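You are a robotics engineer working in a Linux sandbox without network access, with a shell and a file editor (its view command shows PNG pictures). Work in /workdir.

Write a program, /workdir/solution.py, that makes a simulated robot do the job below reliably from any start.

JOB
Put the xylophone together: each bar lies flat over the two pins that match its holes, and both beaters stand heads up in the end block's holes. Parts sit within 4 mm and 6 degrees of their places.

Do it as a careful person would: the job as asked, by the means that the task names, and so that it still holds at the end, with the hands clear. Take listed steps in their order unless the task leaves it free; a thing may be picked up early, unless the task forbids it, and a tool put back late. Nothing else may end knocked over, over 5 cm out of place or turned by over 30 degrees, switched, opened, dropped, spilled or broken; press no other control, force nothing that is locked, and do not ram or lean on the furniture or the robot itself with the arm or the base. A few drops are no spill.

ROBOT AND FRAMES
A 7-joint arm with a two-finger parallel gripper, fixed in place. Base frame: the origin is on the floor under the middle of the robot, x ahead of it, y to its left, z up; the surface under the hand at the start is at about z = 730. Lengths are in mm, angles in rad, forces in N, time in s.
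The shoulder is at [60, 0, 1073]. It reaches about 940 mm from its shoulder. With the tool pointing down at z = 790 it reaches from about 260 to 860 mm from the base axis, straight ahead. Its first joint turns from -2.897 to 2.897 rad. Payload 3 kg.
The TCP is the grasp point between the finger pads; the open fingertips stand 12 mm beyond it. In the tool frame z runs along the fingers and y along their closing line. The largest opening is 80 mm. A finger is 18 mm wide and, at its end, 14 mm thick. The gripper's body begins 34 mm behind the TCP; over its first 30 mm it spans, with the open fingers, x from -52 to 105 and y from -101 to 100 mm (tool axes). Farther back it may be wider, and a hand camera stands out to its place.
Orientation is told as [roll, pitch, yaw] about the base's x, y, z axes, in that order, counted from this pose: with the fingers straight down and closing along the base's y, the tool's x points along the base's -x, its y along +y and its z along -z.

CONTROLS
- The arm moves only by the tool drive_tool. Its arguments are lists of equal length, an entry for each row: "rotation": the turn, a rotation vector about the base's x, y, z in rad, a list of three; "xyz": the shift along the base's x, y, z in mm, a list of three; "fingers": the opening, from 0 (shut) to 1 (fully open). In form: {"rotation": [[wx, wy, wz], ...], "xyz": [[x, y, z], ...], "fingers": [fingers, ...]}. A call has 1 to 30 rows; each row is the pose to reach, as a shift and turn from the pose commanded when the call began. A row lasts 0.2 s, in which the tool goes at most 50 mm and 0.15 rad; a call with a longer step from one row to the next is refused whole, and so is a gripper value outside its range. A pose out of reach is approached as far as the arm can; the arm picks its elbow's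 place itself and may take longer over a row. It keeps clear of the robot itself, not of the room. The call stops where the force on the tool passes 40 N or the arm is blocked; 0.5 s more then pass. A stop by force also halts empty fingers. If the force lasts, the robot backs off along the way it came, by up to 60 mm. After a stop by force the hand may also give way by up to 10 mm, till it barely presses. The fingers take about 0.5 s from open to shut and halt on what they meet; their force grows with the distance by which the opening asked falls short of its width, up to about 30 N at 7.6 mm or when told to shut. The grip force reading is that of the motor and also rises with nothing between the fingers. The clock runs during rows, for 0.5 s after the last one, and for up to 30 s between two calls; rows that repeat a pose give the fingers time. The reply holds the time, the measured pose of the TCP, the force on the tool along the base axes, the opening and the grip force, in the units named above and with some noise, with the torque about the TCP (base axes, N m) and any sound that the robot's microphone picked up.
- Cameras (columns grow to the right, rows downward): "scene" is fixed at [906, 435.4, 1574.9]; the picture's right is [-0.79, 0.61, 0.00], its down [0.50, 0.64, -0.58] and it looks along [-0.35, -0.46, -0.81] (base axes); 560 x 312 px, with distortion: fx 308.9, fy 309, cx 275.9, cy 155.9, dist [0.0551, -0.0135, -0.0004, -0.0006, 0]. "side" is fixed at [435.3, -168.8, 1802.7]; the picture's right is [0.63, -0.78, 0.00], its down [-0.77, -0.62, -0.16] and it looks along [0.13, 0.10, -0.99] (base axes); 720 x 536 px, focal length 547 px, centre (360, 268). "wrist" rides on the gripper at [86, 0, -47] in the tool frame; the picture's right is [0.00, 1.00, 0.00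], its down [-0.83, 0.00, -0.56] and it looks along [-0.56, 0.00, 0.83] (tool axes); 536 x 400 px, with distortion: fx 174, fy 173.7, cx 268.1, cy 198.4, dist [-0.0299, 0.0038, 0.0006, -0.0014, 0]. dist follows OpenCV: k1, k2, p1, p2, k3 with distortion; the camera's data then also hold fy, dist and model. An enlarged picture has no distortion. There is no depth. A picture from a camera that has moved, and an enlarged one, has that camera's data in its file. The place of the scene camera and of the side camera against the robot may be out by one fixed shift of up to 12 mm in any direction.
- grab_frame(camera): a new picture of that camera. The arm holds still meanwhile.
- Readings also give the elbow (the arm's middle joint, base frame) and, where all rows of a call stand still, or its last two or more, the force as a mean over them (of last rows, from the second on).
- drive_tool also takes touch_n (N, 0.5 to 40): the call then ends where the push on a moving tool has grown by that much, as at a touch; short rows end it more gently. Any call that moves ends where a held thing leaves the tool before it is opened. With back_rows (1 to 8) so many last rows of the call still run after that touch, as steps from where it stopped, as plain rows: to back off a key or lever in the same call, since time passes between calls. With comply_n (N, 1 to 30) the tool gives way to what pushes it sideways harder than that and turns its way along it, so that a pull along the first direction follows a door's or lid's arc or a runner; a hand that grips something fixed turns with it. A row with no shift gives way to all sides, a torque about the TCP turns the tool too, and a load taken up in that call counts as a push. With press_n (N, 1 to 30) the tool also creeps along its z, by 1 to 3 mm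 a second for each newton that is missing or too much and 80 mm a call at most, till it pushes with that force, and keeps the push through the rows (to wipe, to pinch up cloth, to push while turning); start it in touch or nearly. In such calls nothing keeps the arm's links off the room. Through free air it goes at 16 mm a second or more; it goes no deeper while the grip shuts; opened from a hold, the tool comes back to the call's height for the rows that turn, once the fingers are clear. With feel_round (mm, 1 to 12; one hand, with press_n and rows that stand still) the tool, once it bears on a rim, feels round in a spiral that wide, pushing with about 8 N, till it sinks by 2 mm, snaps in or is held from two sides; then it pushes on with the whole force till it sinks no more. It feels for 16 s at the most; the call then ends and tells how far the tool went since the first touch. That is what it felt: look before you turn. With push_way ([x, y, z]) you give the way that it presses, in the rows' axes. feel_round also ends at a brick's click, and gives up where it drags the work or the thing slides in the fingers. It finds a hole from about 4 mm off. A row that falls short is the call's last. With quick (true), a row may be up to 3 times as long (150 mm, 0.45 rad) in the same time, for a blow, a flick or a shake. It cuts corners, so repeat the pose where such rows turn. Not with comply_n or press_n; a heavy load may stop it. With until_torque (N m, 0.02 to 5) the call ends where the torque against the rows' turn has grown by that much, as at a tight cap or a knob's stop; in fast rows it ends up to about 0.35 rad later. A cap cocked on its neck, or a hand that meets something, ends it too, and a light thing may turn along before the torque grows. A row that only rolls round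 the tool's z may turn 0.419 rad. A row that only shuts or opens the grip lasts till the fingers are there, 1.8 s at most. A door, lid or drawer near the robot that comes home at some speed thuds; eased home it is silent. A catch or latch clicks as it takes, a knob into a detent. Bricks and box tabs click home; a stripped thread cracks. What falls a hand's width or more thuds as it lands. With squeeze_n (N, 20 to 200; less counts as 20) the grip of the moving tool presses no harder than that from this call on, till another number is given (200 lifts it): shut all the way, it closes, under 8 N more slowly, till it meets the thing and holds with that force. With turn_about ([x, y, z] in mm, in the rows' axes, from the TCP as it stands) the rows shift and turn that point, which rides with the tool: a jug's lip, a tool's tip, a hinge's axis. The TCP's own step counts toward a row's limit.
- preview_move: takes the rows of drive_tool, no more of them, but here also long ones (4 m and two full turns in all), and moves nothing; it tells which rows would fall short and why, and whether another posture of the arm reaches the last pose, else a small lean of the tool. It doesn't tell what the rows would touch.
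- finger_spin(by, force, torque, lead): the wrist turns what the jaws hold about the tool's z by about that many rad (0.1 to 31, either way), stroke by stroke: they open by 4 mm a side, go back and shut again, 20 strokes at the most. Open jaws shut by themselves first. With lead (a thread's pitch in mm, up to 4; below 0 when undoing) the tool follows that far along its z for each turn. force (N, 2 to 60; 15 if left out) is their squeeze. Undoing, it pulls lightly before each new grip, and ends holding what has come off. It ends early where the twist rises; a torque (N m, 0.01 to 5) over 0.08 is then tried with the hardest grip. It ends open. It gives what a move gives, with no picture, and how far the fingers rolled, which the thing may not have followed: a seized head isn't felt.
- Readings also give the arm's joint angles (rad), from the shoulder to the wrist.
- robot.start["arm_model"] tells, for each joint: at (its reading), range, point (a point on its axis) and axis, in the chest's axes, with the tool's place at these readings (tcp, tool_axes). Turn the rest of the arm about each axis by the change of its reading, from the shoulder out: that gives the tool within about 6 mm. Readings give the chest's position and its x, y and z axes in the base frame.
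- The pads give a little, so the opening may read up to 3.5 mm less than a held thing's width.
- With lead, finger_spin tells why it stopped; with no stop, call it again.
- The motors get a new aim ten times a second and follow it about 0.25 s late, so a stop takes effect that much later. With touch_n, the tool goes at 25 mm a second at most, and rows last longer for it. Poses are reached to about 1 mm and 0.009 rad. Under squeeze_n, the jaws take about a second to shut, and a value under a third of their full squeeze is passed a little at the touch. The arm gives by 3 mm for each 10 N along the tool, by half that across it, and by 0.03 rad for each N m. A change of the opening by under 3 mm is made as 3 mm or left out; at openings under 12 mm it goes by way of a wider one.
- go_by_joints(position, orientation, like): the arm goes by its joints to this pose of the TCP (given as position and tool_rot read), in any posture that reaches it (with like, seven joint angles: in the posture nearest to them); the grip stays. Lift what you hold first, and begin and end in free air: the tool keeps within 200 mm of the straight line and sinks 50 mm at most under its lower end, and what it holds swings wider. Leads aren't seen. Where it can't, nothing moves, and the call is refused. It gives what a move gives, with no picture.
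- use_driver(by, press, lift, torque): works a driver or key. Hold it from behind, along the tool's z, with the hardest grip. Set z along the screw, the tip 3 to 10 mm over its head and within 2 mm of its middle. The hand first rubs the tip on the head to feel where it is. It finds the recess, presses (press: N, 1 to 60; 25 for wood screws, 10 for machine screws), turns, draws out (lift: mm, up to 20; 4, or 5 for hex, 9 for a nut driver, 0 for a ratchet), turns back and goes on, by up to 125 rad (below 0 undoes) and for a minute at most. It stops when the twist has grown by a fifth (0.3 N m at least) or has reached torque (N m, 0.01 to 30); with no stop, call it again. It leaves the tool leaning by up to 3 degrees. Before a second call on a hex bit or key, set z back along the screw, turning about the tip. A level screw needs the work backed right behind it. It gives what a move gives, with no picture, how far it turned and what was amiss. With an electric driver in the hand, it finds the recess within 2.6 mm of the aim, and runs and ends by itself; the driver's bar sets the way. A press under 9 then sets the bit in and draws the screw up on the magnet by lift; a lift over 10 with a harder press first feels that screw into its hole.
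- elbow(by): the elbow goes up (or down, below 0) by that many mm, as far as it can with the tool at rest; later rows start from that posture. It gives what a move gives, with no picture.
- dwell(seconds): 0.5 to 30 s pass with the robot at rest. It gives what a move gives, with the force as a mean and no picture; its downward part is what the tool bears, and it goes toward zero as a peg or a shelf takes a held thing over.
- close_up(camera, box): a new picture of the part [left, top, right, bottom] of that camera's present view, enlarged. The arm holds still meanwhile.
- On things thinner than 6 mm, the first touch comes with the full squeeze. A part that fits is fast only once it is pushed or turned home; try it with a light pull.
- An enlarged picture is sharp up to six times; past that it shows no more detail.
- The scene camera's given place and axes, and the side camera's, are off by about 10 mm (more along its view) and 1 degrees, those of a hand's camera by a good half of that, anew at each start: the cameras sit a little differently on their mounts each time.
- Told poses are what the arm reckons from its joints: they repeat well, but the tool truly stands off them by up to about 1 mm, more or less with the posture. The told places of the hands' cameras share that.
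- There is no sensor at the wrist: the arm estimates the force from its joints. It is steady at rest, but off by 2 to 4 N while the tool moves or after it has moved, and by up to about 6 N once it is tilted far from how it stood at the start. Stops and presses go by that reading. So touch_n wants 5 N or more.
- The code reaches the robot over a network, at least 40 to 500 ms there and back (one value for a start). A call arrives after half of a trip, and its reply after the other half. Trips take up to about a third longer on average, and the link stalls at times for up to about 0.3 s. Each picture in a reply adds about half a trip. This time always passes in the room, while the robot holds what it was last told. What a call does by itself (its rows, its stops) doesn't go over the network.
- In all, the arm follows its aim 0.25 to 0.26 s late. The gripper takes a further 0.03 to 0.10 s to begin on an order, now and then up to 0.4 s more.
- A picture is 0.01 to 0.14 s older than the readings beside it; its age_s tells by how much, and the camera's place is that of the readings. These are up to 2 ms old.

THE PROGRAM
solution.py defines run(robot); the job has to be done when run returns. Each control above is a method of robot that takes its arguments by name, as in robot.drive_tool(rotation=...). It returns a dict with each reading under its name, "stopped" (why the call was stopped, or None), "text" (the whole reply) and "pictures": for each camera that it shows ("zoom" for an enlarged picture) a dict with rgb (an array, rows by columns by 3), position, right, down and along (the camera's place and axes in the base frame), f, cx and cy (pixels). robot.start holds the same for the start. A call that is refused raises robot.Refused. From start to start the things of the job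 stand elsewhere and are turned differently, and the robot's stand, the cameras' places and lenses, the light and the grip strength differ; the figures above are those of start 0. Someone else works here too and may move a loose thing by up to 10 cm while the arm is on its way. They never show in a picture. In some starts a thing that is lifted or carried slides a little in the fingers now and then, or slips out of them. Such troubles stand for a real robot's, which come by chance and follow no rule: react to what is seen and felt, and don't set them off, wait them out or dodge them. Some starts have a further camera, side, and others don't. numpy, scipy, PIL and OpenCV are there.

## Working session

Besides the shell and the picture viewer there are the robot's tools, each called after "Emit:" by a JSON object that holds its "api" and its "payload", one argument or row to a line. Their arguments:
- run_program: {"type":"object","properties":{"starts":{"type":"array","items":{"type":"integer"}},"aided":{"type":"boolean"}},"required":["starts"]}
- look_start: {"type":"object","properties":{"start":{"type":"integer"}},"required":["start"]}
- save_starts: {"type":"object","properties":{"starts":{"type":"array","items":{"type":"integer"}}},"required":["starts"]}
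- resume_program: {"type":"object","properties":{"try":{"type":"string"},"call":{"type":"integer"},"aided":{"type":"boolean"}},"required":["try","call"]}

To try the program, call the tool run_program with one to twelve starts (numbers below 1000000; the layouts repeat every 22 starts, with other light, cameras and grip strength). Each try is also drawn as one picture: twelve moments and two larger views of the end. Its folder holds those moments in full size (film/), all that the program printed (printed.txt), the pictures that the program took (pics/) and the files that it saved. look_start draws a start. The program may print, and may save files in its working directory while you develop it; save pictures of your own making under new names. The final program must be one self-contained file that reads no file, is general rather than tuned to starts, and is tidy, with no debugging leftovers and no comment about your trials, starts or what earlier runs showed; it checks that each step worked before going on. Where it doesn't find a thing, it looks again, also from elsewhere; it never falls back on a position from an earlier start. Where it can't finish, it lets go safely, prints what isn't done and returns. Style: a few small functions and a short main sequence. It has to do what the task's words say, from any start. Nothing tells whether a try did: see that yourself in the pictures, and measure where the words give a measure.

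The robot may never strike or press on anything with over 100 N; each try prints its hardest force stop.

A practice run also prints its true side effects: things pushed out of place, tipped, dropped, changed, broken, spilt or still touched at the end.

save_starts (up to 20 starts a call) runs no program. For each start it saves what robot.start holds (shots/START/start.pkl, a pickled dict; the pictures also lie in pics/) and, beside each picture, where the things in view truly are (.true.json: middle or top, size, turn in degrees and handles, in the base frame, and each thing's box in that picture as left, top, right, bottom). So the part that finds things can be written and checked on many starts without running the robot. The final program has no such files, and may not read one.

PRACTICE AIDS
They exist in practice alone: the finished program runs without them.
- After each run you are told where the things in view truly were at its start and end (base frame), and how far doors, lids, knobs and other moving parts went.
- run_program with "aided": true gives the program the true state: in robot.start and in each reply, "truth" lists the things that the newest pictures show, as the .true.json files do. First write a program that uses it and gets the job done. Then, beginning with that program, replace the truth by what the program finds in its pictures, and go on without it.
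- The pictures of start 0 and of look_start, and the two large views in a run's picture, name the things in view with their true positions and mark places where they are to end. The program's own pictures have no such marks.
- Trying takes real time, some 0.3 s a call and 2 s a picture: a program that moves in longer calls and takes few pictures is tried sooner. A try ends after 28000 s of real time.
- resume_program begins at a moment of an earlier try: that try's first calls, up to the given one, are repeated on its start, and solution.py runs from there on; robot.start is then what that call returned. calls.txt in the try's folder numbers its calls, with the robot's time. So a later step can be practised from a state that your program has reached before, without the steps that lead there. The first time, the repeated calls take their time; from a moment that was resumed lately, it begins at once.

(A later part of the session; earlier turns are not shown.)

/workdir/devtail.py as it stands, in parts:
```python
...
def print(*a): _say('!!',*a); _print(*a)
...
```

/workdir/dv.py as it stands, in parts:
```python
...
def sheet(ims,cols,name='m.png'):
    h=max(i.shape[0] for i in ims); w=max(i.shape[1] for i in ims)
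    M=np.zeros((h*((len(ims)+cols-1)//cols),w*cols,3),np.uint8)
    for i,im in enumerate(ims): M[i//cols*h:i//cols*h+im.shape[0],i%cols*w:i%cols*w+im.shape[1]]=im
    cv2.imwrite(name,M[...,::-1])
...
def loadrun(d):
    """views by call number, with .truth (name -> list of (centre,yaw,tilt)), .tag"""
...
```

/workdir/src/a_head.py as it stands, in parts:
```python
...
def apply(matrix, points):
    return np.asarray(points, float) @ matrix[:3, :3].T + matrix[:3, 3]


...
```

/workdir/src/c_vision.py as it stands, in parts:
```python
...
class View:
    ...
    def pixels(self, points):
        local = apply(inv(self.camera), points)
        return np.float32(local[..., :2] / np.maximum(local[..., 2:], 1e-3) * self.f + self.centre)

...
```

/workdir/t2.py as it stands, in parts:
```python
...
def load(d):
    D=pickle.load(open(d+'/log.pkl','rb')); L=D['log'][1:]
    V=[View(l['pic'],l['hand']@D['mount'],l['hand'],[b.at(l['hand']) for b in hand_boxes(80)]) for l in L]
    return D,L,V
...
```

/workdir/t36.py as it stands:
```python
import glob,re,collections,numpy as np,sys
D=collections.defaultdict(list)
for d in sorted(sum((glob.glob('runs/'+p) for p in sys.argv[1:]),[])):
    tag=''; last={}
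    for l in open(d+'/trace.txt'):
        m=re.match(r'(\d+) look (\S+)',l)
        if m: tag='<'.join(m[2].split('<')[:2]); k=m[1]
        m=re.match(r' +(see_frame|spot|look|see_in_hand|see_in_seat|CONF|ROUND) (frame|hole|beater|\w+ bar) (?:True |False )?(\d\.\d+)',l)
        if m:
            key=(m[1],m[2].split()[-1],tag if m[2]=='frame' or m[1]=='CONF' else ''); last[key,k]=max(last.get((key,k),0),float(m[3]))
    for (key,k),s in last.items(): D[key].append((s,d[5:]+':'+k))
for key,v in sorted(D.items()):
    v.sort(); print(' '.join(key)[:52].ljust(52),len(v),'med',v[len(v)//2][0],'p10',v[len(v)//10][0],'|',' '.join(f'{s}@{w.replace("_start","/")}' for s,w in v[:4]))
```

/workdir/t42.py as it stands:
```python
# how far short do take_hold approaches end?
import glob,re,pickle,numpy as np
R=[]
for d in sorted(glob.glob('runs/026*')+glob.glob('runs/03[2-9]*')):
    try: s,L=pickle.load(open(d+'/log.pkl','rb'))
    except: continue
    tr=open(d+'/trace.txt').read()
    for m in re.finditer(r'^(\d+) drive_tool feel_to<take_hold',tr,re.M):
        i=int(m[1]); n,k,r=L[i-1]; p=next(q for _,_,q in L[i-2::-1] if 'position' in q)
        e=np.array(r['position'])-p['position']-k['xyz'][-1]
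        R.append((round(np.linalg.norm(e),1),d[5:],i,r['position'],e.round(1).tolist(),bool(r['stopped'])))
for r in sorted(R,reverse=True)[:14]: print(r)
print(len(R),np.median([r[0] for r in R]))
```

Emit:
{"api": "run_program", "payload": {
  "starts": [4001,4009]
}}

```text
start 4001: the program ran to its end; ended at 450 s after 216 calls; force stops 0; side effects: none; picture: runs/035_start4001/film.png
truly, at the start (base frame, mm): red xylophone bar middle [547.0, 315.0, 755.0], turned -90.0 degrees; orange xylophone bar middle [612.0, -275.0, 755.0], turned -90.0 degrees; yellow xylophone bar middle [677.0, 315.0, 755.0], turned -90.0 degrees; green xylophone bar middle [482.0, -275.0, 755.0], turned -90.0 degrees; teal xylophone bar middle [677.0, -275.0, 755.0], turned -90.0 degrees; blue xylophone bar middle [482.0, 315.0, 755.0], turned -90.0 degrees; purple xylophone bar middle [547.0, -275.0, 755.0], turned -90.0 degrees; pink xylophone bar middle [612.0, 315.0, 755.0], turned -90.0 degrees; xylophone beater middle [743.0, 305.0, 762.0], turned 0.0 degrees; xylophone beater middle [743.0, -265.0, 762.0], turned 180.0 degrees; xylophone frame middle [627.0, 20.0, 774.0], turned -90.0 degrees; plywood board middle [607.0, 20.0, 746.0], turned -90.0 degrees
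truly, at the end (base frame, mm): red xylophone bar middle [627.0, 157.0, 788.0], turned -180.0 degrees; orange xylophone bar middle [627.0, 120.0, 788.0], turned 0.0 degrees; yellow xylophone bar middle [627.0, 83.0, 788.0], turned -180.0 degrees; green xylophone bar middle [627.0, 47.0, 788.0], turned 0.0 degrees; teal xylophone bar middle [627.0, 10.0, 788.0], turned 0.0 degrees; blue xylophone bar middle [627.0, -29.0, 788.0], turned 180.0 degrees; purple xylophone bar middle [626.0, -64.0, 788.0], turned 0.0 degrees; pink xylophone bar middle [627.0, -102.0, 788.0], turned 180.0 degrees; xylophone beater middle [599.0, -138.0, 830.0], turned -113.0 degrees; xylophone beater middle [653.0, -139.0, 830.0], turned 39.0 degrees; xylophone frame middle [627.0, 20.0, 774.0], turned -90.0 degrees; plywood board middle [607.0, 20.0, 746.0], turned -90.0 degrees
truly, parts that move: top right linen drawer slides from 0 (shut) to 304 (open) mm: 0 at the start, 0 to 0 on the way, 0 at the end
the xylophone is together

start 4009: the program ran to its end; ended at 501 s after 239 calls; force stops 0; side effects: none; picture: runs/035_start4009/film.png
truly, at the start (base frame, mm): red xylophone bar middle [597.0, 165.0, 755.0], turned -90.0 degrees; orange xylophone bar middle [662.0, -425.0, 755.0], turned -90.0 degrees; yellow xylophone bar middle [727.0, 165.0, 755.0], turned -90.0 degrees; green xylophone bar middle [532.0, -425.0, 755.0], turned -90.0 degrees; teal xylophone bar middle [727.0, -425.0, 755.0], turned -90.0 degrees; blue xylophone bar middle [532.0, 165.0, 755.0], turned -90.0 degrees; purple xylophone bar middle [597.0, -425.0, 755.0], turned -90.0 degrees; pink xylophone bar middle [662.0, 165.0, 755.0], turned -90.0 degrees; xylophone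 beater middle [793.0, 155.0, 762.0], turned 0.0 degrees; xylophone beater middle [793.0, -415.0, 762.0], turned 180.0 degrees; xylophone frame middle [677.0, -130.0, 774.0], turned -90.0 degrees; plywood board middle [657.0, -130.0, 746.0], turned -90.0 degrees
truly, at the end (base frame, mm): red xylophone bar middle [677.0, 7.0, 788.0], turned 180.0 degrees; orange xylophone bar middle [677.0, -30.0, 788.0], turned 0.0 degrees; yellow xylophone bar middle [677.0, -67.0, 788.0], turned -180.0 degrees; green xylophone bar middle [677.0, -104.0, 788.0], turned 0.0 degrees; teal xylophone bar middle [677.0, -141.0, 788.0], turned 0.0 degrees; blue xylophone bar middle [677.0, -178.0, 788.0], turned 180.0 degrees; purple xylophone bar middle [677.0, -215.0, 788.0], turned 0.0 degrees; pink xylophone bar middle [677.0, -252.0, 788.0], turned 180.0 degrees; xylophone beater middle [706.0, -287.0, 830.0], turned -113.0 degrees; xylophone beater middle [649.0, -287.0, 830.0], turned 28.0 degrees; xylophone frame middle [677.0, -130.0, 774.0], turned -90.0 degrees; plywood board middle [657.0, -130.0, 746.0], turned -90.0 degrees
truly, parts that move: top right linen drawer slides from 0 (shut) to 304 (open) mm: 0 at the start, 0 to 0 on the way, 0 at the end
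the xylophone is together
```

```bash
cd /workdir && cp -r src bak/src_035 && python t41.py | grep '^035'; grep -c '!!' runs/035*/trace.txt; python t42.py | head -4; cat exp/common.py exp/noside.py
```

```text
035_start4001  before z   4.9 y   3.3 w 6.5 | in hand 0.74 -14.8 0.0 6.3 0.1 -0.8 0.0      | after z   2.5 y   0.6
035_start4009  before z   5.9 y  -0.2 w 6.7 | in hand 0.68 -15.2 0.2 8.2 -0.0 1.2 0.0      | after z   2.3 y   0.1
runs/035_start4001/trace.txt:1
runs/035_start4009/trace.txt:1
(np.float64(4.9), '034_start4009', 192, [793.4, -414.8, 766.7], [1.8, -0.6, 4.5], False)
(np.float64(2.7), '034_start4009', 207, [793.2, -421.9, 765.1], [0.9, -0.2, 2.5], False)
(np.float64(1.5), '034_start4008', 93, [533.3, -375.3, 765.1], [1.4, -0.2, 0.2], False)
(np.float64(1.4), '032_start2034', 119, [726.7, 316.5, 764.7], [0.1, 1.3, -0.4], False)

def _bench(robot, mount, frame, lens, fitted=True):
    import types
    if 'position' not in robot.start: robot.start=robot.dwell(seconds=0.5)
    robot.start=dict(robot.start); robot.start['pictures']={'wrist':dict(lens,rgb=np.zeros((400,536,3),np.uint8),position=[0,0,0],right=[1,0,0],down=[0,1,0],along=[0,0,1])}
    b=Bench(robot); b.arm.mount=pose(mount[0],turn(mount[1])); b.frame.where=pose(frame[:3],turn(np.radians(frame[3])*Z))
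    if fitted:
        for p in b.bars: b.count_in(p)
    return b
def _lean_fit(views,beater,frame):
    seat=frame.where@beater.seat; piv=pose(-65*X)
    starts=[seat@piv@pose(axes=turn([0,a,b]))@inv(piv) for a,b in product((-.05,-.025,0,.025,.05),repeat=2)]
    starts.sort(key=lambda s:-agreement(views,beater,s))
    T,s=best(_fit(views,beater,st,[3,20,20,0,20,20],2.5) for st in starts[:5])
    L=inv(frame.where)@T; c=L[:3,3]-beater.seat[:3,3]; tilt=np.degrees(L[:2,0]); tip=c[:2]-79.6*L[:2,0]; rim=c[:2]-50.6*L[:2,0]
    return T,f'score {s:.2f} centre {c.round(1)} tilt {tilt.round(1)} tip {tip.round(1)} rim {rim.round(1)}'

_run0=_run
def _run(robot):
    robot.start=dict(robot.start); robot.start['pictures']={k:v for k,v in robot.start['pictures'].items() if k!='side'}
    _run0(robot)
```

Emit:
{"api": "run_program", "payload": {
  "starts": [5002,5003,5004,5005,5006,5007,5008,5009,5010,5011,77123,912345]
}}

```text
start 5002: the program ran to its end; ended at 763 s after 303 calls; force stops 0; side effects: none; picture: runs/036_start5002/film.png
truly, at the start (base frame, mm): red xylophone bar middle [597.0, 165.0, 755.0], turned -90.0 degrees; orange xylophone bar middle [662.0, -425.0, 755.0], turned -90.0 degrees; yellow xylophone bar middle [727.0, 165.0, 755.0], turned -90.0 degrees; green xylophone bar middle [532.0, -425.0, 755.0], turned -90.0 degrees; teal xylophone bar middle [727.0, -425.0, 755.0], turned -90.0 degrees; blue xylophone bar middle [532.0, 165.0, 755.0], turned -90.0 degrees; purple xylophone bar middle [597.0, -425.0, 755.0], turned -90.0 degrees; pink xylophone bar middle [662.0, 165.0, 755.0], turned -90.0 degrees; xylophone beater middle [793.0, 155.0, 762.0], turned 0.0 degrees; xylophone beater middle [793.0, -415.0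, 762.0], turned 180.0 degrees; xylophone frame middle [677.0, -130.0, 774.0], turned -90.0 degrees; plywood board middle [657.0, -130.0, 746.0], turned -90.0 degrees
truly, at the end (base frame, mm): red xylophone bar middle [678.0, 7.0, 788.0], turned 180.0 degrees; orange xylophone bar middle [678.0, -30.0, 788.0], turned 0.0 degrees; yellow xylophone bar middle [678.0, -67.0, 788.0], turned 180.0 degrees; green xylophone bar middle [678.0, -104.0, 788.0], turned 0.0 degrees; teal xylophone bar middle [677.0, -141.0, 788.0], turned 0.0 degrees; blue xylophone bar middle [677.0, -178.0, 788.0], turned -180.0 degrees; purple xylophone bar middle [678.0, -214.0, 788.0], turned 0.0 degrees; pink xylophone bar middle [678.0, -252.0, 788.0], turned -180.0 degrees; xylophone beater middle [706.0, -287.0, 830.0], turned -113.0 degrees; xylophone beater middle [650.0, -287.0, 830.0], turned 23.0 degrees; xylophone frame middle [678.0, -130.0, 774.0], turned -90.0 degrees; plywood board middle [658.0, -130.0, 746.0], turned -90.0 degrees; red t-shirt middle [969.0, -417.0, 761.0], its own corners (two of the hem, then the upper outer ends) [[946.0, -446.0, 731.0], [954.0, -383.0, 731.0], [945.0, -330.0, 731.0], [1007.0, -456.0, 731.0]], the middle of its top edge [981.0, -396.0, 788.0], 20% lying open
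truly, parts that move: top right linen drawer slides from 0 (shut) to 304 (open) mm: 0 at the start, 0 to 0 on the way, 0 at the end
the xylophone is together

start 5003: the program ran to its end; ended at 463 s after 228 calls; force stops 0; side effects: none; picture: runs/036_start5003/film.png
truly, at the start (base frame, mm): red xylophone bar middle [270.0, 645.0, 755.0], turned -45.0 degrees; orange xylophone bar middle [733.0, 274.0, 755.0], turned -45.0 degrees; yellow xylophone bar middle [362.0, 737.0, 755.0], turned -45.0 degrees; green xylophone bar middle [641.0, 182.0, 755.0], turned -45.0 degrees; teal xylophone bar middle [779.0, 320.0, 755.0], turned -45.0 degrees; blue xylophone bar middle [224.0, 599.0, 755.0], turned -45.0 degrees; purple xylophone bar middle [687.0, 228.0, 755.0], turned -45.0 degrees; pink xylophone bar middle [316.0, 691.0, 755.0], turned -45.0 degrees; xylophone beater middle [415.0, 776.0, 762.0], turned 45.0 degrees; xylophone beater middle [818.0, 374.0, 762.0], turned -135.0 degrees; xylophone frame middle [535.0, 493.0, 774.0], turned -45.0 degrees; plywood board middle [521.0, 479.0, 746.0], turned -45.0 degrees
truly, at the end (base frame, mm): red xylophone bar middle [439.0, 590.0, 788.0], turned -135.0 degrees; orange xylophone bar middle [465.0, 564.0, 788.0], turned 45.0 degrees; yellow xylophone bar middle [489.0, 538.0, 788.0], turned -134.0 degrees; green xylophone bar middle [517.0, 512.0, 788.0], turned 45.0 degrees; teal xylophone bar middle [543.0, 486.0, 788.0], turned 45.0 degrees; blue xylophone bar middle [569.0, 460.0, 788.0], turned -135.0 degrees; purple xylophone bar middle [595.0, 433.0, 788.0], turned 45.0 degrees; pink xylophone bar middle [622.0, 408.0, 788.0], turned -135.0 degrees; xylophone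 beater middle [627.0, 360.0, 830.0], turned -45.0 degrees; xylophone beater middle [666.0, 403.0, 830.0], turned 76.0 degrees; xylophone frame middle [535.0, 493.0, 774.0], turned -45.0 degrees; plywood board middle [521.0, 479.0, 746.0], turned -45.0 degrees; red t-shirt middle [945.0, 497.0, 761.0], its own corners (two of the hem, then the upper outer ends) [[949.0, 460.0, 731.0], [909.0, 510.0, 731.0], [866.0, 542.0, 731.0], [999.0, 496.0, 731.0]], the middle of its top edge [938.0, 521.0, 788.0], 20% lying open; folded blue t-shirt middle [1075.0, 277.0, 761.0], turned -47.0 degrees; folded yellow t-shirt middle [1081.0, 273.0, 740.0], turned -49.0 degrees
truly, parts that move: top right linen drawer slides from 0 (shut) to 304 (open) mm: 0 at the start, 0 to 0 on the way, 0 at the end
the xylophone is together

start 5004: the program ran to its end; ended at 417 s after 203 calls; force stops 0; side effects: none; picture: runs/036_start5004/film.png
truly, at the start (base frame, mm): red xylophone bar middle [597.0, 315.0, 755.0], turned -90.0 degrees; orange xylophone bar middle [662.0, -275.0, 755.0], turned -90.0 degrees; yellow xylophone bar middle [727.0, 315.0, 755.0], turned -90.0 degrees; green xylophone bar middle [532.0, -275.0, 755.0], turned -90.0 degrees; teal xylophone bar middle [727.0, -275.0, 755.0], turned -90.0 degrees; blue xylophone bar middle [532.0, 315.0, 755.0], turned -90.0 degrees; purple xylophone bar middle [597.0, -275.0, 755.0], turned -90.0 degrees; pink xylophone bar middle [662.0, 315.0, 755.0], turned -90.0 degrees; xylophone beater middle [793.0, 305.0, 762.0], turned 0.0 degrees; xylophone beater middle [793.0, -265.0, 762.0], turned 180.0 degrees; xylophone frame middle [677.0, 20.0, 774.0], turned -90.0 degrees; plywood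 board middle [657.0, 20.0, 746.0], turned -90.0 degrees
truly, at the end (base frame, mm): red xylophone bar middle [677.0, 157.0, 788.0], turned -180.0 degrees; orange xylophone bar middle [677.0, 120.0, 788.0], turned 0.0 degrees; yellow xylophone bar middle [677.0, 83.0, 788.0], turned -180.0 degrees; green xylophone bar middle [677.0, 47.0, 788.0], turned 0.0 degrees; teal xylophone bar middle [677.0, 10.0, 788.0], turned 0.0 degrees; blue xylophone bar middle [677.0, -27.0, 788.0], turned 180.0 degrees; purple xylophone bar middle [677.0, -64.0, 788.0], turned 0.0 degrees; pink xylophone bar middle [677.0, -102.0, 788.0], turned -180.0 degrees; xylophone beater middle [649.0, -137.0, 830.0], turned -107.0 degrees; xylophone beater middle [705.0, -137.0, 830.0], turned 41.0 degrees; xylophone frame middle [677.0, 20.0, 774.0], turned -90.0 degrees; plywood board middle [657.0, 20.0, 746.0], turned -90.0 degrees
truly, parts that move: top right linen drawer slides from 0 (shut) to 304 (open) mm: 0 at the start, 0 to 0 on the way, 0 at the end
the xylophone is together

start 5005: the program ran to its end; ended at 522 s after 239 calls; force stops 0; side effects: none; picture: runs/036_start5005/film.png
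truly, at the start (base frame, mm): red xylophone bar middle [597.0, 215.0, 755.0], turned -90.0 degrees; orange xylophone bar middle [662.0, -375.0, 755.0], turned -90.0 degrees; yellow xylophone bar middle [727.0, 215.0, 755.0], turned -90.0 degrees; green xylophone bar middle [532.0, -375.0, 755.0], turned -90.0 degrees; teal xylophone bar middle [727.0, -375.0, 755.0], turned -90.0 degrees; blue xylophone bar middle [532.0, 215.0, 755.0], turned -90.0 degrees; purple xylophone bar middle [597.0, -375.0, 755.0], turned -90.0 degrees; pink xylophone bar middle [662.0, 215.0, 755.0], turned -90.0 degrees; xylophone beater middle [793.0, 205.0, 762.0], turned 0.0 degrees; xylophone beater middle [793.0, -365.0, 762.0], turned 180.0 degrees
truly, at the end (base frame, mm): red xylophone bar middle [677.0, 57.0, 788.0], turned 180.0 degrees; orange xylophone bar middle [677.0, 20.0, 788.0], turned 0.0 degrees; yellow xylophone bar middle [677.0, -17.0, 788.0], turned -180.0 degrees; green xylophone bar middle [677.0, -54.0, 788.0], turned 0.0 degrees; teal xylophone bar middle [677.0, -91.0, 788.0], turned 0.0 degrees; blue xylophone bar middle [677.0, -128.0, 788.0], turned 180.0 degrees; purple xylophone bar middle [677.0, -165.0, 788.0], turned -1.0 degrees; pink xylophone bar middle [677.0, -201.0, 788.0], turned 180.0 degrees; xylophone beater middle [705.0, -237.0, 830.0], turned -112.0 degrees; xylophone beater middle [649.0, -237.0, 830.0], turned 30.0 degrees; xylophone frame middle [677.0, -80.0, 774.0], turned -90.0 degrees; plywood board middle [657.0, -80.0, 746.0], turned -90.0 degrees
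truly, parts that move: top right linen drawer slides from 0 (shut) to 304 (open) mm: 0 at the start, 0 to 0 on the way, 0 at the end
the xylophone is together

start 5006: the program ran to its end; ended at 540 s after 224 calls; force stops 0; side effects: none; picture: runs/036_start5006/film.png
truly, at the start (base frame, mm): red xylophone bar middle [597.0, 315.0, 755.0], turned -90.0 degrees; orange xylophone bar middle [662.0, -275.0, 755.0], turned -90.0 degrees; yellow xylophone bar middle [727.0, 315.0, 755.0], turned -90.0 degrees; green xylophone bar middle [532.0, -275.0, 755.0], turned -90.0 degrees; teal xylophone bar middle [727.0, -275.0, 755.0], turned -90.0 degrees; blue xylophone bar middle [532.0, 315.0, 755.0], turned -90.0 degrees; purple xylophone bar middle [597.0, -275.0, 755.0], turned -90.0 degrees; pink xylophone bar middle [662.0, 315.0, 755.0], turned -90.0 degrees; xylophone beater middle [793.0, 305.0, 762.0], turned 0.0 degrees; xylophone beater middle [793.0, -265.0, 762.0], turned 180.0 degrees
truly, at the end (base frame, mm): red xylophone bar middle [677.0, 157.0, 788.0], turned 180.0 degrees; orange xylophone bar middle [678.0, 120.0, 788.0], turned 1.0 degrees; yellow xylophone bar middle [677.0, 83.0, 788.0], turned 180.0 degrees; green xylophone bar middle [677.0, 46.0, 788.0], turned 0.0 degrees; teal xylophone bar middle [677.0, 10.0, 788.0], turned 0.0 degrees; blue xylophone bar middle [676.0, -28.0, 788.0], turned -180.0 degrees; purple xylophone bar middle [677.0, -64.0, 788.0], turned 0.0 degrees; pink xylophone bar middle [678.0, -103.0, 788.0], turned -180.0 degrees; xylophone beater middle [647.0, -135.0, 830.0], turned -106.0 degrees; xylophone beater middle [706.0, -140.0, 830.0], turned 37.0 degrees; xylophone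 frame middle [677.0, 20.0, 774.0], turned -90.0 degrees; plywood board middle [657.0, 20.0, 746.0], turned -90.0 degrees; red t-shirt middle [969.0, -267.0, 761.0], its own corners (two of the hem, then the upper outer ends) [[946.0, -296.0, 731.0], [954.0, -233.0, 731.0], [945.0, -180.0, 731.0], [1007.0, -306.0, 731.0]], the middle of its top edge [981.0, -246.0, 788.0], 20% lying open; folded blue t-shirt middle [923.0, -517.0, 761.0], turned -91.0 degrees; folded yellow t-shirt middle [925.0, -524.0, 740.0], turned -93.0 degrees
truly, parts that move: top right linen drawer slides from 0 (shut) to 304 (open) mm: 0 at the start, 0 to 0 on the way, 0 at the end
red bar: stopped in row 9: the held thing left the tool; the commanded pose is now the measured one
the xylophone is together

start 5007: the program ran to its end; ended at 487 s after 216 calls; force stops 0; side effects: none; picture: runs/036_start5007/film.png
truly, at the start (base frame, mm): red xylophone bar middle [597.0, 265.0, 755.0], turned -90.0 degrees; orange xylophone bar middle [662.0, -325.0, 755.0], turned -90.0 degrees; yellow xylophone bar middle [727.0, 265.0, 755.0], turned -90.0 degrees; green xylophone bar middle [532.0, -325.0, 755.0], turned -90.0 degrees; teal xylophone bar middle [727.0, -325.0, 755.0], turned -90.0 degrees; blue xylophone bar middle [532.0, 265.0, 755.0], turned -90.0 degrees; purple xylophone bar middle [597.0, -325.0, 755.0], turned -90.0 degrees; pink xylophone bar middle [662.0, 265.0, 755.0], turned -90.0 degrees; xylophone beater middle [793.0, 255.0, 762.0], turned 0.0 degrees; xylophone beater middle [793.0, -315.0, 762.0], turned 180.0 degrees; xylophone frame middle [677.0, -30.0, 774.0], turned -90.0 degrees; plywood board middle [657.0, -30.0,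 746.0], turned -90.0 degrees
truly, at the end (base frame, mm): red xylophone bar middle [678.0, 107.0, 788.0], turned 180.0 degrees; orange xylophone bar middle [677.0, 70.0, 788.0], turned 0.0 degrees; yellow xylophone bar middle [677.0, 33.0, 788.0], turned -180.0 degrees; green xylophone bar middle [677.0, -4.0, 788.0], turned 0.0 degrees; teal xylophone bar middle [677.0, -41.0, 788.0], turned 0.0 degrees; blue xylophone bar middle [677.0, -78.0, 788.0], turned -180.0 degrees; purple xylophone bar middle [676.0, -114.0, 788.0], turned 0.0 degrees; pink xylophone bar middle [677.0, -151.0, 788.0], turned 180.0 degrees; xylophone beater middle [706.0, -189.0, 830.0], turned -112.0 degrees; xylophone beater middle [649.0, -188.0, 830.0], turned 33.0 degrees; xylophone frame middle [677.0, -30.0, 774.0], turned -90.0 degrees; plywood board middle [657.0, -30.0, 746.0], turned -90.0 degrees; red t-shirt middle [969.0, -317.0, 761.0], its own corners (two of the hem, then the upper outer ends) [[946.0, -346.0, 731.0], [954.0, -282.0, 731.0], [945.0, -230.0, 731.0], [1007.0, -356.0, 731.0]], the middle of its top edge [981.0, -295.0, 788.0], 20% lying open
truly, parts that move: top right linen drawer slides from 0 (shut) to 304 (open) mm: 0 at the start, 0 to 0 on the way, 0 at the end
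the xylophone is together

start 5008: the program ran to its end; ended at 393 s after 202 calls; force stops 0; side effects: none; picture: runs/036_start5008/film.png
truly, at the start (base frame, mm): red xylophone bar middle [547.0, 215.0, 755.0], turned -90.0 degrees; orange xylophone bar middle [612.0, -375.0, 755.0], turned -90.0 degrees; yellow xylophone bar middle [677.0, 215.0, 755.0], turned -90.0 degrees; green xylophone bar middle [482.0, -375.0, 755.0], turned -90.0 degrees; teal xylophone bar middle [677.0, -375.0, 755.0], turned -90.0 degrees; blue xylophone bar middle [482.0, 215.0, 755.0], turned -90.0 degrees; purple xylophone bar middle [547.0, -375.0, 755.0], turned -90.0 degrees; pink xylophone bar middle [612.0, 215.0, 755.0], turned -90.0 degrees; xylophone beater middle [743.0, 205.0, 762.0], turned 0.0 degrees; xylophone beater middle [743.0, -365.0, 762.0], turned 180.0 degrees; xylophone frame middle [627.0, -80.0, 774.0], turned -90.0 degrees; plywood board middle [607.0, -80.0, 746.0], turned -90.0 degrees
truly, at the end (base frame, mm): red xylophone bar middle [628.0, 57.0, 788.0], turned 180.0 degrees; orange xylophone bar middle [627.0, 21.0, 788.0], turned 0.0 degrees; yellow xylophone bar middle [627.0, -17.0, 788.0], turned 180.0 degrees; green xylophone bar middle [627.0, -53.0, 788.0], turned 0.0 degrees; teal xylophone bar middle [627.0, -91.0, 788.0], turned 0.0 degrees; blue xylophone bar middle [627.0, -127.0, 788.0], turned 180.0 degrees; purple xylophone bar middle [627.0, -164.0, 788.0], turned 0.0 degrees; pink xylophone bar middle [627.0, -202.0, 788.0], turned -180.0 degrees; xylophone beater middle [657.0, -239.0, 830.0], turned -113.0 degrees; xylophone beater middle [601.0, -239.0, 830.0], turned 42.0 degrees;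 xylophone frame middle [627.0, -80.0, 774.0], turned -90.0 degrees; plywood board middle [607.0, -80.0, 746.0], turned -90.0 degrees
truly, parts that move: top right linen drawer slides from 0 (shut) to 304 (open) mm: 0 at the start, 0 to 0 on the way, 0 at the end
the xylophone is together

start 5009: the program ran to its end; ended at 580 s after 256 calls; force stops 0; side effects: none; picture: runs/036_start5009/film.png
truly, at the start (base frame, mm): red xylophone bar middle [547.0, 215.0, 755.0], turned -90.0 degrees; orange xylophone bar middle [612.0, -375.0, 755.0], turned -90.0 degrees; yellow xylophone bar middle [677.0, 215.0, 755.0], turned -90.0 degrees; green xylophone bar middle [482.0, -375.0, 755.0], turned -90.0 degrees; teal xylophone bar middle [677.0, -375.0, 755.0], turned -90.0 degrees; blue xylophone bar middle [482.0, 215.0, 755.0], turned -90.0 degrees; purple xylophone bar middle [547.0, -375.0, 755.0], turned -90.0 degrees; pink xylophone bar middle [612.0, 215.0, 755.0], turned -90.0 degrees; xylophone beater middle [743.0, 205.0, 762.0], turned 0.0 degrees; xylophone beater middle [743.0, -365.0, 762.0], turned 180.0 degrees; xylophone frame middle [627.0, -80.0, 774.0], turned -90.0 degrees; plywood board middle [607.0, -80.0, 746.0], turned -90.0 degrees
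truly, at the end (base frame, mm): red xylophone bar middle [627.0, 57.0, 788.0], turned -180.0 degrees; orange xylophone bar middle [627.0, 19.0, 788.0], turned 0.0 degrees; yellow xylophone bar middle [627.0, -17.0, 788.0], turned 180.0 degrees; green xylophone bar middle [627.0, -54.0, 788.0], turned 0.0 degrees; teal xylophone bar middle [627.0, -90.0, 788.0], turned 0.0 degrees; blue xylophone bar middle [627.0, -126.0, 788.0], turned 180.0 degrees; purple xylophone bar middle [627.0, -165.0, 788.0], turned 0.0 degrees; pink xylophone bar middle [627.0, -202.0, 788.0], turned 180.0 degrees; xylophone beater middle [652.0, -237.0, 830.0], turned -117.0 degrees; xylophone beater middle [600.0, -236.0, 830.0], turned 34.0 degrees; xylophone frame middle [627.0, -80.0, 774.0], turned -90.0 degrees; plywood board middle [607.0, -80.0, 746.0], turned -90.0 degrees
truly, parts that move: top right linen drawer slides from 0 (shut) to 304 (open) mm: 0 at the start, 0 to 0 on the way, 0 at the end
pink bar: stopped in row 5: the held thing left the tool; the commanded pose is now the measured one
teal bar: stopped in row 5: the held thing left the tool; the commanded pose is now the measured one
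yellow bar: stopped in row 6: the held thing left the tool; the commanded pose is now the measured one
the xylophone is together

start 5010: the program ran to its end; ended at 524 s after 230 calls; force stops 0; side effects: none; picture: runs/036_start5010/film.png
truly, at the start (base frame, mm): red xylophone bar middle [597.0, 215.0, 755.0], turned -90.0 degrees; orange xylophone bar middle [662.0, -375.0, 755.0], turned -90.0 degrees; yellow xylophone bar middle [727.0, 215.0, 755.0], turned -90.0 degrees; green xylophone bar middle [532.0, -375.0, 755.0], turned -90.0 degrees; teal xylophone bar middle [727.0, -375.0, 755.0], turned -90.0 degrees; blue xylophone bar middle [532.0, 215.0, 755.0], turned -90.0 degrees; purple xylophone bar middle [597.0, -375.0, 755.0], turned -90.0 degrees; pink xylophone bar middle [662.0, 215.0, 755.0], turned -90.0 degrees; xylophone beater middle [793.0, 205.0, 762.0], turned 0.0 degrees; xylophone beater middle [793.0, -365.0, 762.0], turned 180.0 degrees; xylophone frame middle [677.0, -80.0, 774.0], turned -90.0 degrees; plywood board middle [657.0, -80.0, 746.0], turned -90.0 degrees
truly, at the end (base frame, mm): red xylophone bar middle [678.0, 57.0, 788.0], turned 180.0 degrees; orange xylophone bar middle [677.0, 19.0, 788.0], turned 0.0 degrees; yellow xylophone bar middle [676.0, -17.0, 788.0], turned 180.0 degrees; green xylophone bar middle [677.0, -53.0, 788.0], turned 0.0 degrees; teal xylophone bar middle [677.0, -91.0, 788.0], turned 0.0 degrees; blue xylophone bar middle [677.0, -128.0, 788.0], turned 180.0 degrees; purple xylophone bar middle [676.0, -165.0, 788.0], turned 0.0 degrees; pink xylophone bar middle [678.0, -201.0, 788.0], turned 180.0 degrees; xylophone beater middle [704.0, -235.0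, 830.0], turned -112.0 degrees; xylophone beater middle [648.0, -235.0, 830.0], turned 28.0 degrees; xylophone frame middle [677.0, -80.0, 774.0], turned -90.0 degrees; plywood board middle [657.0, -80.0, 746.0], turned -90.0 degrees
truly, parts that move: top right linen drawer slides from 0 (shut) to 304 (open) mm: 0 at the start, 0 to 0 on the way, 0 at the end
yellow bar: stopped in row 4: the held thing left the tool; the commanded pose is now the measured one
the xylophone is together

start 5011: the program ran to its end; ended at 495 s after 217 calls; force stops 0; side effects: none; picture: runs/036_start5011/film.png
truly, at the start (base frame, mm): red xylophone bar middle [597.0, 265.0, 755.0], turned -90.0 degrees; orange xylophone bar middle [662.0, -325.0, 755.0], turned -90.0 degrees; yellow xylophone bar middle [727.0, 265.0, 755.0], turned -90.0 degrees; green xylophone bar middle [532.0, -325.0, 755.0], turned -90.0 degrees; teal xylophone bar middle [727.0, -325.0, 755.0], turned -90.0 degrees; blue xylophone bar middle [532.0, 265.0, 755.0], turned -90.0 degrees; purple xylophone bar middle [597.0, -325.0, 755.0], turned -90.0 degrees; pink xylophone bar middle [662.0, 265.0, 755.0], turned -90.0 degrees; xylophone beater middle [793.0, 255.0, 762.0], turned 0.0 degrees; xylophone beater middle [793.0, -315.0, 762.0], turned 180.0 degrees; xylophone frame middle [677.0, -30.0, 774.0], turned -90.0 degrees
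truly, at the end (base frame, mm): red xylophone bar middle [677.0, 107.0, 788.0], turned 180.0 degrees; orange xylophone bar middle [677.0, 71.0, 788.0], turned 0.0 degrees; yellow xylophone bar middle [676.0, 33.0, 788.0], turned 180.0 degrees; green xylophone bar middle [677.0, -2.0, 788.0], turned 0.0 degrees; teal xylophone bar middle [677.0, -41.0, 788.0], turned 1.0 degrees; blue xylophone bar middle [677.0, -78.0, 788.0], turned 180.0 degrees; purple xylophone bar middle [676.0, -114.0, 788.0], turned 0.0 degrees; pink xylophone bar middle [677.0, -153.0, 788.0], turned 180.0 degrees; xylophone beater middle [703.0, -185.0, 830.0], turned -113.0 degrees; xylophone beater middle [648.0, -185.0, 830.0], turned 32.0 degrees; xylophone frame middle [677.0, -30.0, 774.0], turned -90.0 degrees; plywood board middle [657.0, -30.0, 746.0], turned -90.0 degrees; red t-shirt middle [969.0, -317.0, 761.0], its own corners (two of the hem, then the upper outer ends) [[946.0, -346.0, 731.0], [954.0, -283.0, 731.0], [945.0, -230.0, 731.0], [1007.0, -356.0, 731.0]], the middle of its top edge [981.0, -296.0, 788.0], 20% lying open
truly, parts that move: top right linen drawer slides from 0 (shut) to 304 (open) mm: 0 at the start, 0 to 0 on the way, 0 at the end
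the xylophone is together

start 77123: the program ran to its end; ended at 407 s after 204 calls; force stops 0; side effects: none; picture: runs/036_start77123/film.png
truly, at the start (base frame, mm): red xylophone bar middle [597.0, 265.0, 755.0], turned -90.0 degrees; orange xylophone bar middle [662.0, -325.0, 755.0], turned -90.0 degrees; yellow xylophone bar middle [727.0, 265.0, 755.0], turned -90.0 degrees; green xylophone bar middle [532.0, -325.0, 755.0], turned -90.0 degrees; teal xylophone bar middle [727.0, -325.0, 755.0], turned -90.0 degrees; blue xylophone bar middle [532.0, 265.0, 755.0], turned -90.0 degrees; purple xylophone bar middle [597.0, -325.0, 755.0], turned -90.0 degrees; pink xylophone bar middle [662.0, 265.0, 755.0], turned -90.0 degrees; xylophone beater middle [793.0, 255.0, 762.0], turned 0.0 degrees; xylophone beater middle [793.0, -315.0, 762.0], turned 180.0 degrees; xylophone frame middle [677.0, -30.0, 774.0], turned -90.0 degrees; plywood board middle [657.0, -30.0, 746.0], turned -90.0 degrees
truly, at the end (base frame, mm): red xylophone bar middle [677.0, 107.0, 788.0], turned -180.0 degrees; orange xylophone bar middle [677.0, 70.0, 788.0], turned 0.0 degrees; yellow xylophone bar middle [677.0, 33.0, 788.0], turned -180.0 degrees; green xylophone bar middle [677.0, -4.0, 788.0], turned 0.0 degrees; teal xylophone bar middle [677.0, -41.0, 788.0], turned 0.0 degrees; blue xylophone bar middle [677.0, -78.0, 788.0], turned 180.0 degrees; purple xylophone bar middle [677.0, -114.0, 788.0], turned 0.0 degrees; pink xylophone bar middle [677.0, -151.0, 788.0], turned -180.0 degrees; xylophone beater middle [707.0, -188.0, 830.0], turned -112.0 degrees; xylophone beater middle [651.0, -188.0, 830.0], turned 37.0 degrees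; xylophone frame middle [677.0, -30.0, 774.0], turned -90.0 degrees; plywood board middle [657.0, -30.0, 746.0], turned -90.0 degrees; red t-shirt middle [969.0, -317.0, 761.0], its own corners (two of the hem, then the upper outer ends) [[946.0, -346.0, 731.0], [954.0, -283.0, 731.0], [945.0, -230.0, 731.0], [1007.0, -356.0, 731.0]], the middle of its top edge [981.0, -296.0, 788.0], 20% lying open; folded blue t-shirt middle [945.0, -565.0, 761.0], turned -86.0 degrees; folded yellow t-shirt middle [949.0, -567.0, 740.0], turned -87.0 degrees
truly, parts that move: top right linen drawer slides from 0 (shut) to 304 (open) mm: 0 at the start, 0 to 0 on the way, 0 at the end
the xylophone is together

start 912345: the program ran to its end; ended at 479 s after 214 calls; force stops 0; side effects: none; picture: runs/036_start912345/film.png
truly, at the start (base frame, mm): red xylophone bar middle [597.0, 165.0, 755.0], turned -90.0 degrees; orange xylophone bar middle [662.0, -425.0, 755.0], turned -90.0 degrees; yellow xylophone bar middle [727.0, 165.0, 755.0], turned -90.0 degrees; green xylophone bar middle [532.0, -425.0, 755.0], turned -90.0 degrees; teal xylophone bar middle [727.0, -425.0, 755.0], turned -90.0 degrees; blue xylophone bar middle [532.0, 165.0, 755.0], turned -90.0 degrees; purple xylophone bar middle [597.0, -425.0, 755.0], turned -90.0 degrees; pink xylophone bar middle [662.0, 165.0, 755.0], turned -90.0 degrees; xylophone beater middle [793.0, 155.0, 762.0], turned 0.0 degrees; xylophone beater middle [793.0, -415.0, 762.0], turned 180.0 degrees; xylophone frame middle [677.0, -130.0, 774.0], turned -90.0 degrees; plywood board middle [657.0, -130.0, 746.0], turned -90.0 degrees
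truly, at the end (base frame, mm): red xylophone bar middle [678.0, 7.0, 788.0], turned -180.0 degrees; orange xylophone bar middle [678.0, -31.0, 788.0], turned 0.0 degrees; yellow xylophone bar middle [678.0, -67.0, 788.0], turned -180.0 degrees; green xylophone bar middle [678.0, -105.0, 788.0], turned 0.0 degrees; teal xylophone bar middle [678.0, -141.0, 788.0], turned 0.0 degrees; blue xylophone bar middle [677.0, -178.0, 788.0], turned 180.0 degrees; purple xylophone bar middle [678.0, -215.0, 788.0], turned 0.0 degrees; pink xylophone bar middle [678.0, -252.0, 788.0], turned 180.0 degrees; xylophone beater middle [706.0, -290.0, 830.0], turned -113.0 degrees; xylophone beater middle [652.0, -289.0, 830.0], turned 23.0 degrees; xylophone frame middle [678.0, -130.0, 774.0], turned -90.0 degrees; plywood board middle [658.0, -130.0, 746.0], turned -90.0 degrees
truly, parts that move: top right linen drawer slides from 0 (shut) to 304 (open) mm: 0 at the start, 0 to 0 on the way, 0 at the end
the xylophone is together
```

```bash
cd /workdir && python t41.py | grep '^036' | cut -c5-; python t36.py '034*' '036*' | cut -c1-180; python t42.py | head -5
```

```text
start5002  before z   7.5 y   0.7 w 6.6 | in hand 0.74 -16.0 -0.2 9.9 0.3 0.2 -0.0     | after z   2.6 y   0.5
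start5002  before z   3.2 y  -3.5 w 6.6 | in hand 0.76 -15.9 0.0 4.3 -0.1 0.4 0.0      | after z   6.0 y  -2.9
start5002  before z   6.3 y  -2.6 w 6.6 | in hand 0.74 -15.4 -0.0 5.5 -0.0 0.9 0.0     | after z   4.6 y  -2.4
start5002  before z   4.3 y  -2.8 w 6.6 | in hand 0.71 -15.3 0.0 6.2 0.0 0.9 -0.0      | after z   1.1 y  -0.6
start5002  before z  -1.9 y   1.5 w 6.9 | in hand 0.78 -16.1 -0.2 2.4 0.3 -4.2 0.0     | after z   2.8 y   0.9
start5003  before z   9.1 y  -3.1 w 6.7 | in hand 0.72 -12.2 0.3 4.1 -0.4 4.3 0.0      | after z   8.1 y  -1.9
start5003  before z   7.8 y  -3.1 w 6.7 | in hand 0.80 -14.3 0.0 9.6 0.1 -2.6 0.0      | after z   2.2 y  -0.1
start5005  before z   2.6 y  -3.0 w 6.9 | in hand 0.75 -15.1 -0.2 4.7 -0.0 0.7 0.0     | after z   4.0 y  -2.6
start5005  before z   3.7 y  -2.8 w 7.1 | in hand 0.66 -15.2 -0.2 3.0 -0.2 3.2 0.0     | after z   1.5 y  -0.4
start5007  before z   1.4 y   3.9 w 6.8 | in hand 0.73 -15.2 0.1 3.1 0.0 0.3 -0.0      | after z   0.8 y  -0.1
start5011  before z   5.9 y  -3.5 w 6.5 | in hand 0.68 -14.2 0.6 6.1 -0.6 0.5 0.0      | after z   3.5 y   1.3
start912345 before z   3.7 y  -3.0 w 6.7 | in hand 0.92 -14.8 0.1 5.6 -0.0 -1.0 -0.0    | after z   2.2 y  -1.2
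CONF bar confirm<                                    221 med 0.97 p10 0.65 | 0.36@034/4003:27 0.36@036/77123:27 0.37@034/4004:28 0.41@034/4008:29
CONF bar confirm<hover_over                          192 med 0.99 p10 0.95 | 0.93@034/4011:105 0.94@034/4000:104 0.94@034/4003:114 0.94@034/4004:53
CONF beater confirm<                                 62 med 0.75 p10 0.4 | 0.22@034/4008:40 0.25@034/4003:38 0.25@034/4008:42 0.27@034/4009:38
CONF beater confirm<hover_over                       48 med 0.94 p10 0.88 | 0.83@036/5009:222 0.83@036/5011:167 0.85@036/5004:146 0.85@036/77123:167
ROUND bar                                            6 med 0.95 p10 0.94 | 0.94@036/5006:150 0.94@036/5009:56 0.94@036/5010:145 0.95@034/4006:71
ROUND beater                                         13 med 0.81 p10 0.6 | 0.56@036/5010:46 0.6@034/4009:204 0.62@036/5002:61 0.75@034/4008:63
look hole                                            97 med 1.0 p10 1.0 | 0.82@034/4007:205 0.83@034/4007:202 0.84@034/4007:180 0.9@034/4007:177
see_frame frame check<fit_part                       11 med 0.84 p10 0.75 | 0.68@034/4003:231 0.75@034/4004:210 0.79@034/4005:222 0.82@034/4003:219
see_frame frame find_frame_again<inspect             26 med 0.86 p10 0.76 | 0.64@034/4000:190 0.71@036/5004:193 0.76@036/77123:191 0.78@036/5011:204
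see_frame frame line_up<seat_bar                     194 med 0.88 p10 0.82 | 0.77@034/4000:123 0.77@034/4011:111 0.78@034/4006:91 0.79@034/4011:59
see_in_hand bar                                      194 med 0.98 p10 0.95 | 0.77@036/5003:83 0.81@034/4002:98 0.88@036/5004:87 0.91@036/5002:147
see_in_hand beater                                   122 med 0.93 p10 0.76 | 0.66@034/4004:170 0.66@036/5005:219 0.68@036/5011:194 0.71@036/5002:253
see_in_seat bar                                      409 med 0.94 p10 0.84 | 0.27@034/4011:212 0.53@034/4002:213 0.54@036/5002:298 0.61@036/5005:194
see_in_seat beater                                   170 med 0.96 p10 0.81 | 0@034/4003:229 0@034/4005:220 0.4@034/4003:232 0.54@034/4000:203
spot frame calibrate<get_bearings                    192 med 0.87 p10 0.75 | 0.58@034/4003:5 0.61@034/4007:14 0.63@036/5006:9 0.64@034/4009:8
spot frame find_frame<get_bearings                   24 med 0.92 p10 0.8 | 0.72@034/4007:3 0.79@034/4003:3 0.8@034/4011:4 0.82@036/5011:3
(np.float64(5.9), '036_start5002', 206, [794.1, -414.1, 766.9], [1.9, -0.7, 5.6], False)
(np.float64(4.9), '034_start4009', 192, [793.4, -414.8, 766.7], [1.8, -0.6, 4.5], False)
(np.float64(4.3), '036_start912345', 182, [792.9, -414.7, 766.8], [0.9, -0.1, 4.2], False)
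(np.float64(2.7), '034_start4009', 207, [793.2, -421.9, 765.1], [0.9, -0.2, 2.5], False)
(np.float64(1.5), '034_start4008', 93, [533.3, -375.3, 765.1], [1.4, -0.2, 0.2], False)
```

```bash
cd /workdir && cat > t43.py <<'E'
import glob,pickle,numpy as np
R=[]
for d in sorted(glob.glob('runs/026*')+glob.glob('runs/03[3-9]*')):
    s,L=pickle.load(open(d+'/log.pkl','rb'))
    r=min((r for _,_,r in L if 'elbow' in r),key=lambda r:r['elbow'][2]); R.append((r['elbow'][2],d[5:],r['position'],r['joint angles'],r['contact_force'],r['moment']))
for r in sorted(R)[:9]: print(*r)
print(s['arm_model']['range'])
E
python t43.py; grep -E "look (survey|confirm<<|look_round)|CONF beater|ROUND beater" runs/036_start5010/trace.txt | sed -n 1,36p | cut -c1-110; grep -E "look (survey|look_round)|CONF beater|ROUND beater" runs/036_start5002/trace.txt | sed -n 1,24p | cut -c1-110
```

```text
1045.0 026_start50 [463.3, 768.0, 767.6] [1.005, 1.407, 0.192, 0.735, -0.499, 0.546, -2.639] [-5.6, 9.1, 4.6] [-0.32, 0.17, -0.13]
1045.1 034_start4008 [792.0, -379.3, 763.3] [-0.105, 1.52, -1.007, 0.77, 1.302, 1.065, -2.428] [0.0, 1.0, 2.1] [-0.32, -0.08, -0.01]
1049.8 034_start4004 [793.6, -378.4, 763.3] [-0.145, 1.475, -0.871, 0.761, 1.154, 1.019, -2.405] [0.9, -1.0, -0.7] [0.12, 0.14, 0.06]
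1052.0 035_start4009 [792.3, -422.3, 762.8] [-0.318, 1.414, -0.534, 0.752, 0.965, 0.81, -2.501] [1.7, 0.9, 1.4] [-0.28, 0.27, -0.02]
1055.9 036_start912345 [792.9, -414.7, 766.8] [-0.305, 1.401, -0.538, 0.759, 0.927, 0.833, -2.47] [-2.0, 0.3, -0.4] [-0.09, -0.17, 0.07]
1056.0 036_start5002 [794.1, -414.1, 766.9] [-0.319, 1.4, -0.508, 0.749, 0.885, 0.833, -2.457] [-0.1, -1.4, -1.6] [0.29, -0.24, 0.2]
1056.9 034_start4010 [422.4, 769.6, 762.3] [1.319, 1.379, -0.36, 0.796, 0.271, 0.634, 1.904] [-0.3, -1.0, -0.7] [0.2, -0.21, 0.11]
1057.1 034_start4011 [828.6, 362.3, 763.7] [0.213, 1.388, 0.438, 0.803, -0.367, 0.646, -1.881] [0.5, -1.5, -0.2] [0.21, 0.13, 0.07]
1058.1 026_start119 [828.0, 362.3, 762.5] [0.208, 1.388, 0.445, 0.812, -0.391, 0.637, -1.857] [-0.9, 0.3, 0.7] [-0.03, -0.09, -0.03]
[[-2.86234, 2.86234], [-1.72788, 1.72788], [-2.86234, 2.86234], [0.10472, 3.03687], [-2.86234, 2.86234], [-0.57596, 3.12414], [-3.64774, 2.07694]]
23 look survey<get_bearings<<module> 243
24 look confirm<<genexpr><see_part 848
25 look confirm<<genexpr><see_part 553
26 look confirm<<genexpr><see_part 553
27 look confirm<<genexpr><see_part 734
28 look confirm<<genexpr><see_part 517
29 look confirm<<genexpr><see_part 758
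    CONF beater True 0.83 791.5 202.9 761.4 89.4 0.0 0.0
31 look survey<get_bearings<<module> 243
32 look confirm<<genexpr><see_part 701
33 look confirm<<genexpr><see_part 804
34 look confirm<<genexpr><see_part 500
35 look confirm<<genexpr><see_part 627
37 look survey<get_bearings<<module> 243
39 look survey<get_bearings<<module> 243
41 look look_round<<genexpr><see_part 258
43 look look_round<<genexpr><see_part 259
46 look look_round<<genexpr><see_part 254
    ROUND beater True 0.56 792.2 -364.7 760.5 -90.6 0.7 -0.0
138 look survey<find_again<fit_part 243
140 look look_round<<genexpr><see_part 246
142 look look_round<<genexpr><see_part 256
145 look look_round<<genexpr><see_part 253
    CONF beater True 0.92 792.2 204.7 760.9 89.9 0.0 0.0
    CONF beater True 0.92 792.3 -364.6 760.5 -90.1 0.0 0.0
23 look survey<get_bearings<<module> 243
    CONF beater False 0.43 802.5 160.7 745.0 84.4 0.0 0.0
    CONF beater False 0.46 796.7 158.9 751.5 84.5 0.0 0.0
32 look survey<get_bearings<<module> 243
    CONF beater False 0.47 807.6 -421.4 738.8 -84.2 0.0 0.0
    CONF beater False 0.44 808.1 -421.6 738.5 -84.1 0.0 0.0
40 look survey<get_bearings<<module> 243
42 look look_round<<genexpr><see_part 246
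44 look look_round<<genexpr><see_part 255
47 look look_round<<genexpr><see_part 255
    ROUND beater True 0.83 792.9 155.2 762.8 90.0 0.3 0.0
49 look look_round<<genexpr><see_part 246
51 look look_round<<genexpr><see_part 246
54 look survey<get_bearings<<module> 243
56 look look_round<<genexpr><see_part 260
58 look look_round<<genexpr><see_part 258
61 look look_round<<genexpr><see_part 255
    ROUND beater True 0.62 793.0 -415.8 762.0 -89.8 -0.4 -0.0
    CONF beater True 0.95 792.9 155.2 762.5 89.9 0.0 0.0
    CONF beater True 0.96 792.8 -415.1 760.8 -90.1 0.0 0.0
```

```bash
cd /workdir && cat > t44.py <<'E'
from dv import *
ims=[]
for d,k in(('034_start4009',197),('034_start4009',199),('036_start5010',31),('036_start5010',41)):
    V,tags,m,F=loadrun('runs/'+d); v=V[k]; im=cv2.resize(v.raw,None,fx=1.2,fy=1.2,interpolation=cv2.INTER_CUBIC)
    for x in (50,80,90,100,110):
        for y in (-275,-315):
            uv=v.pixels(apply(F,[[x,y,7.5]]))[0]; cv2.circle(im,tuple(int(round((c+.5)*1.2-.5)) for c in uv),2,(255,0,255) if x!=80 else (0,255,0),-1)
    ims.append(im)
sheet(ims,2)
E
python t44.py
```

```text
(no output)
```

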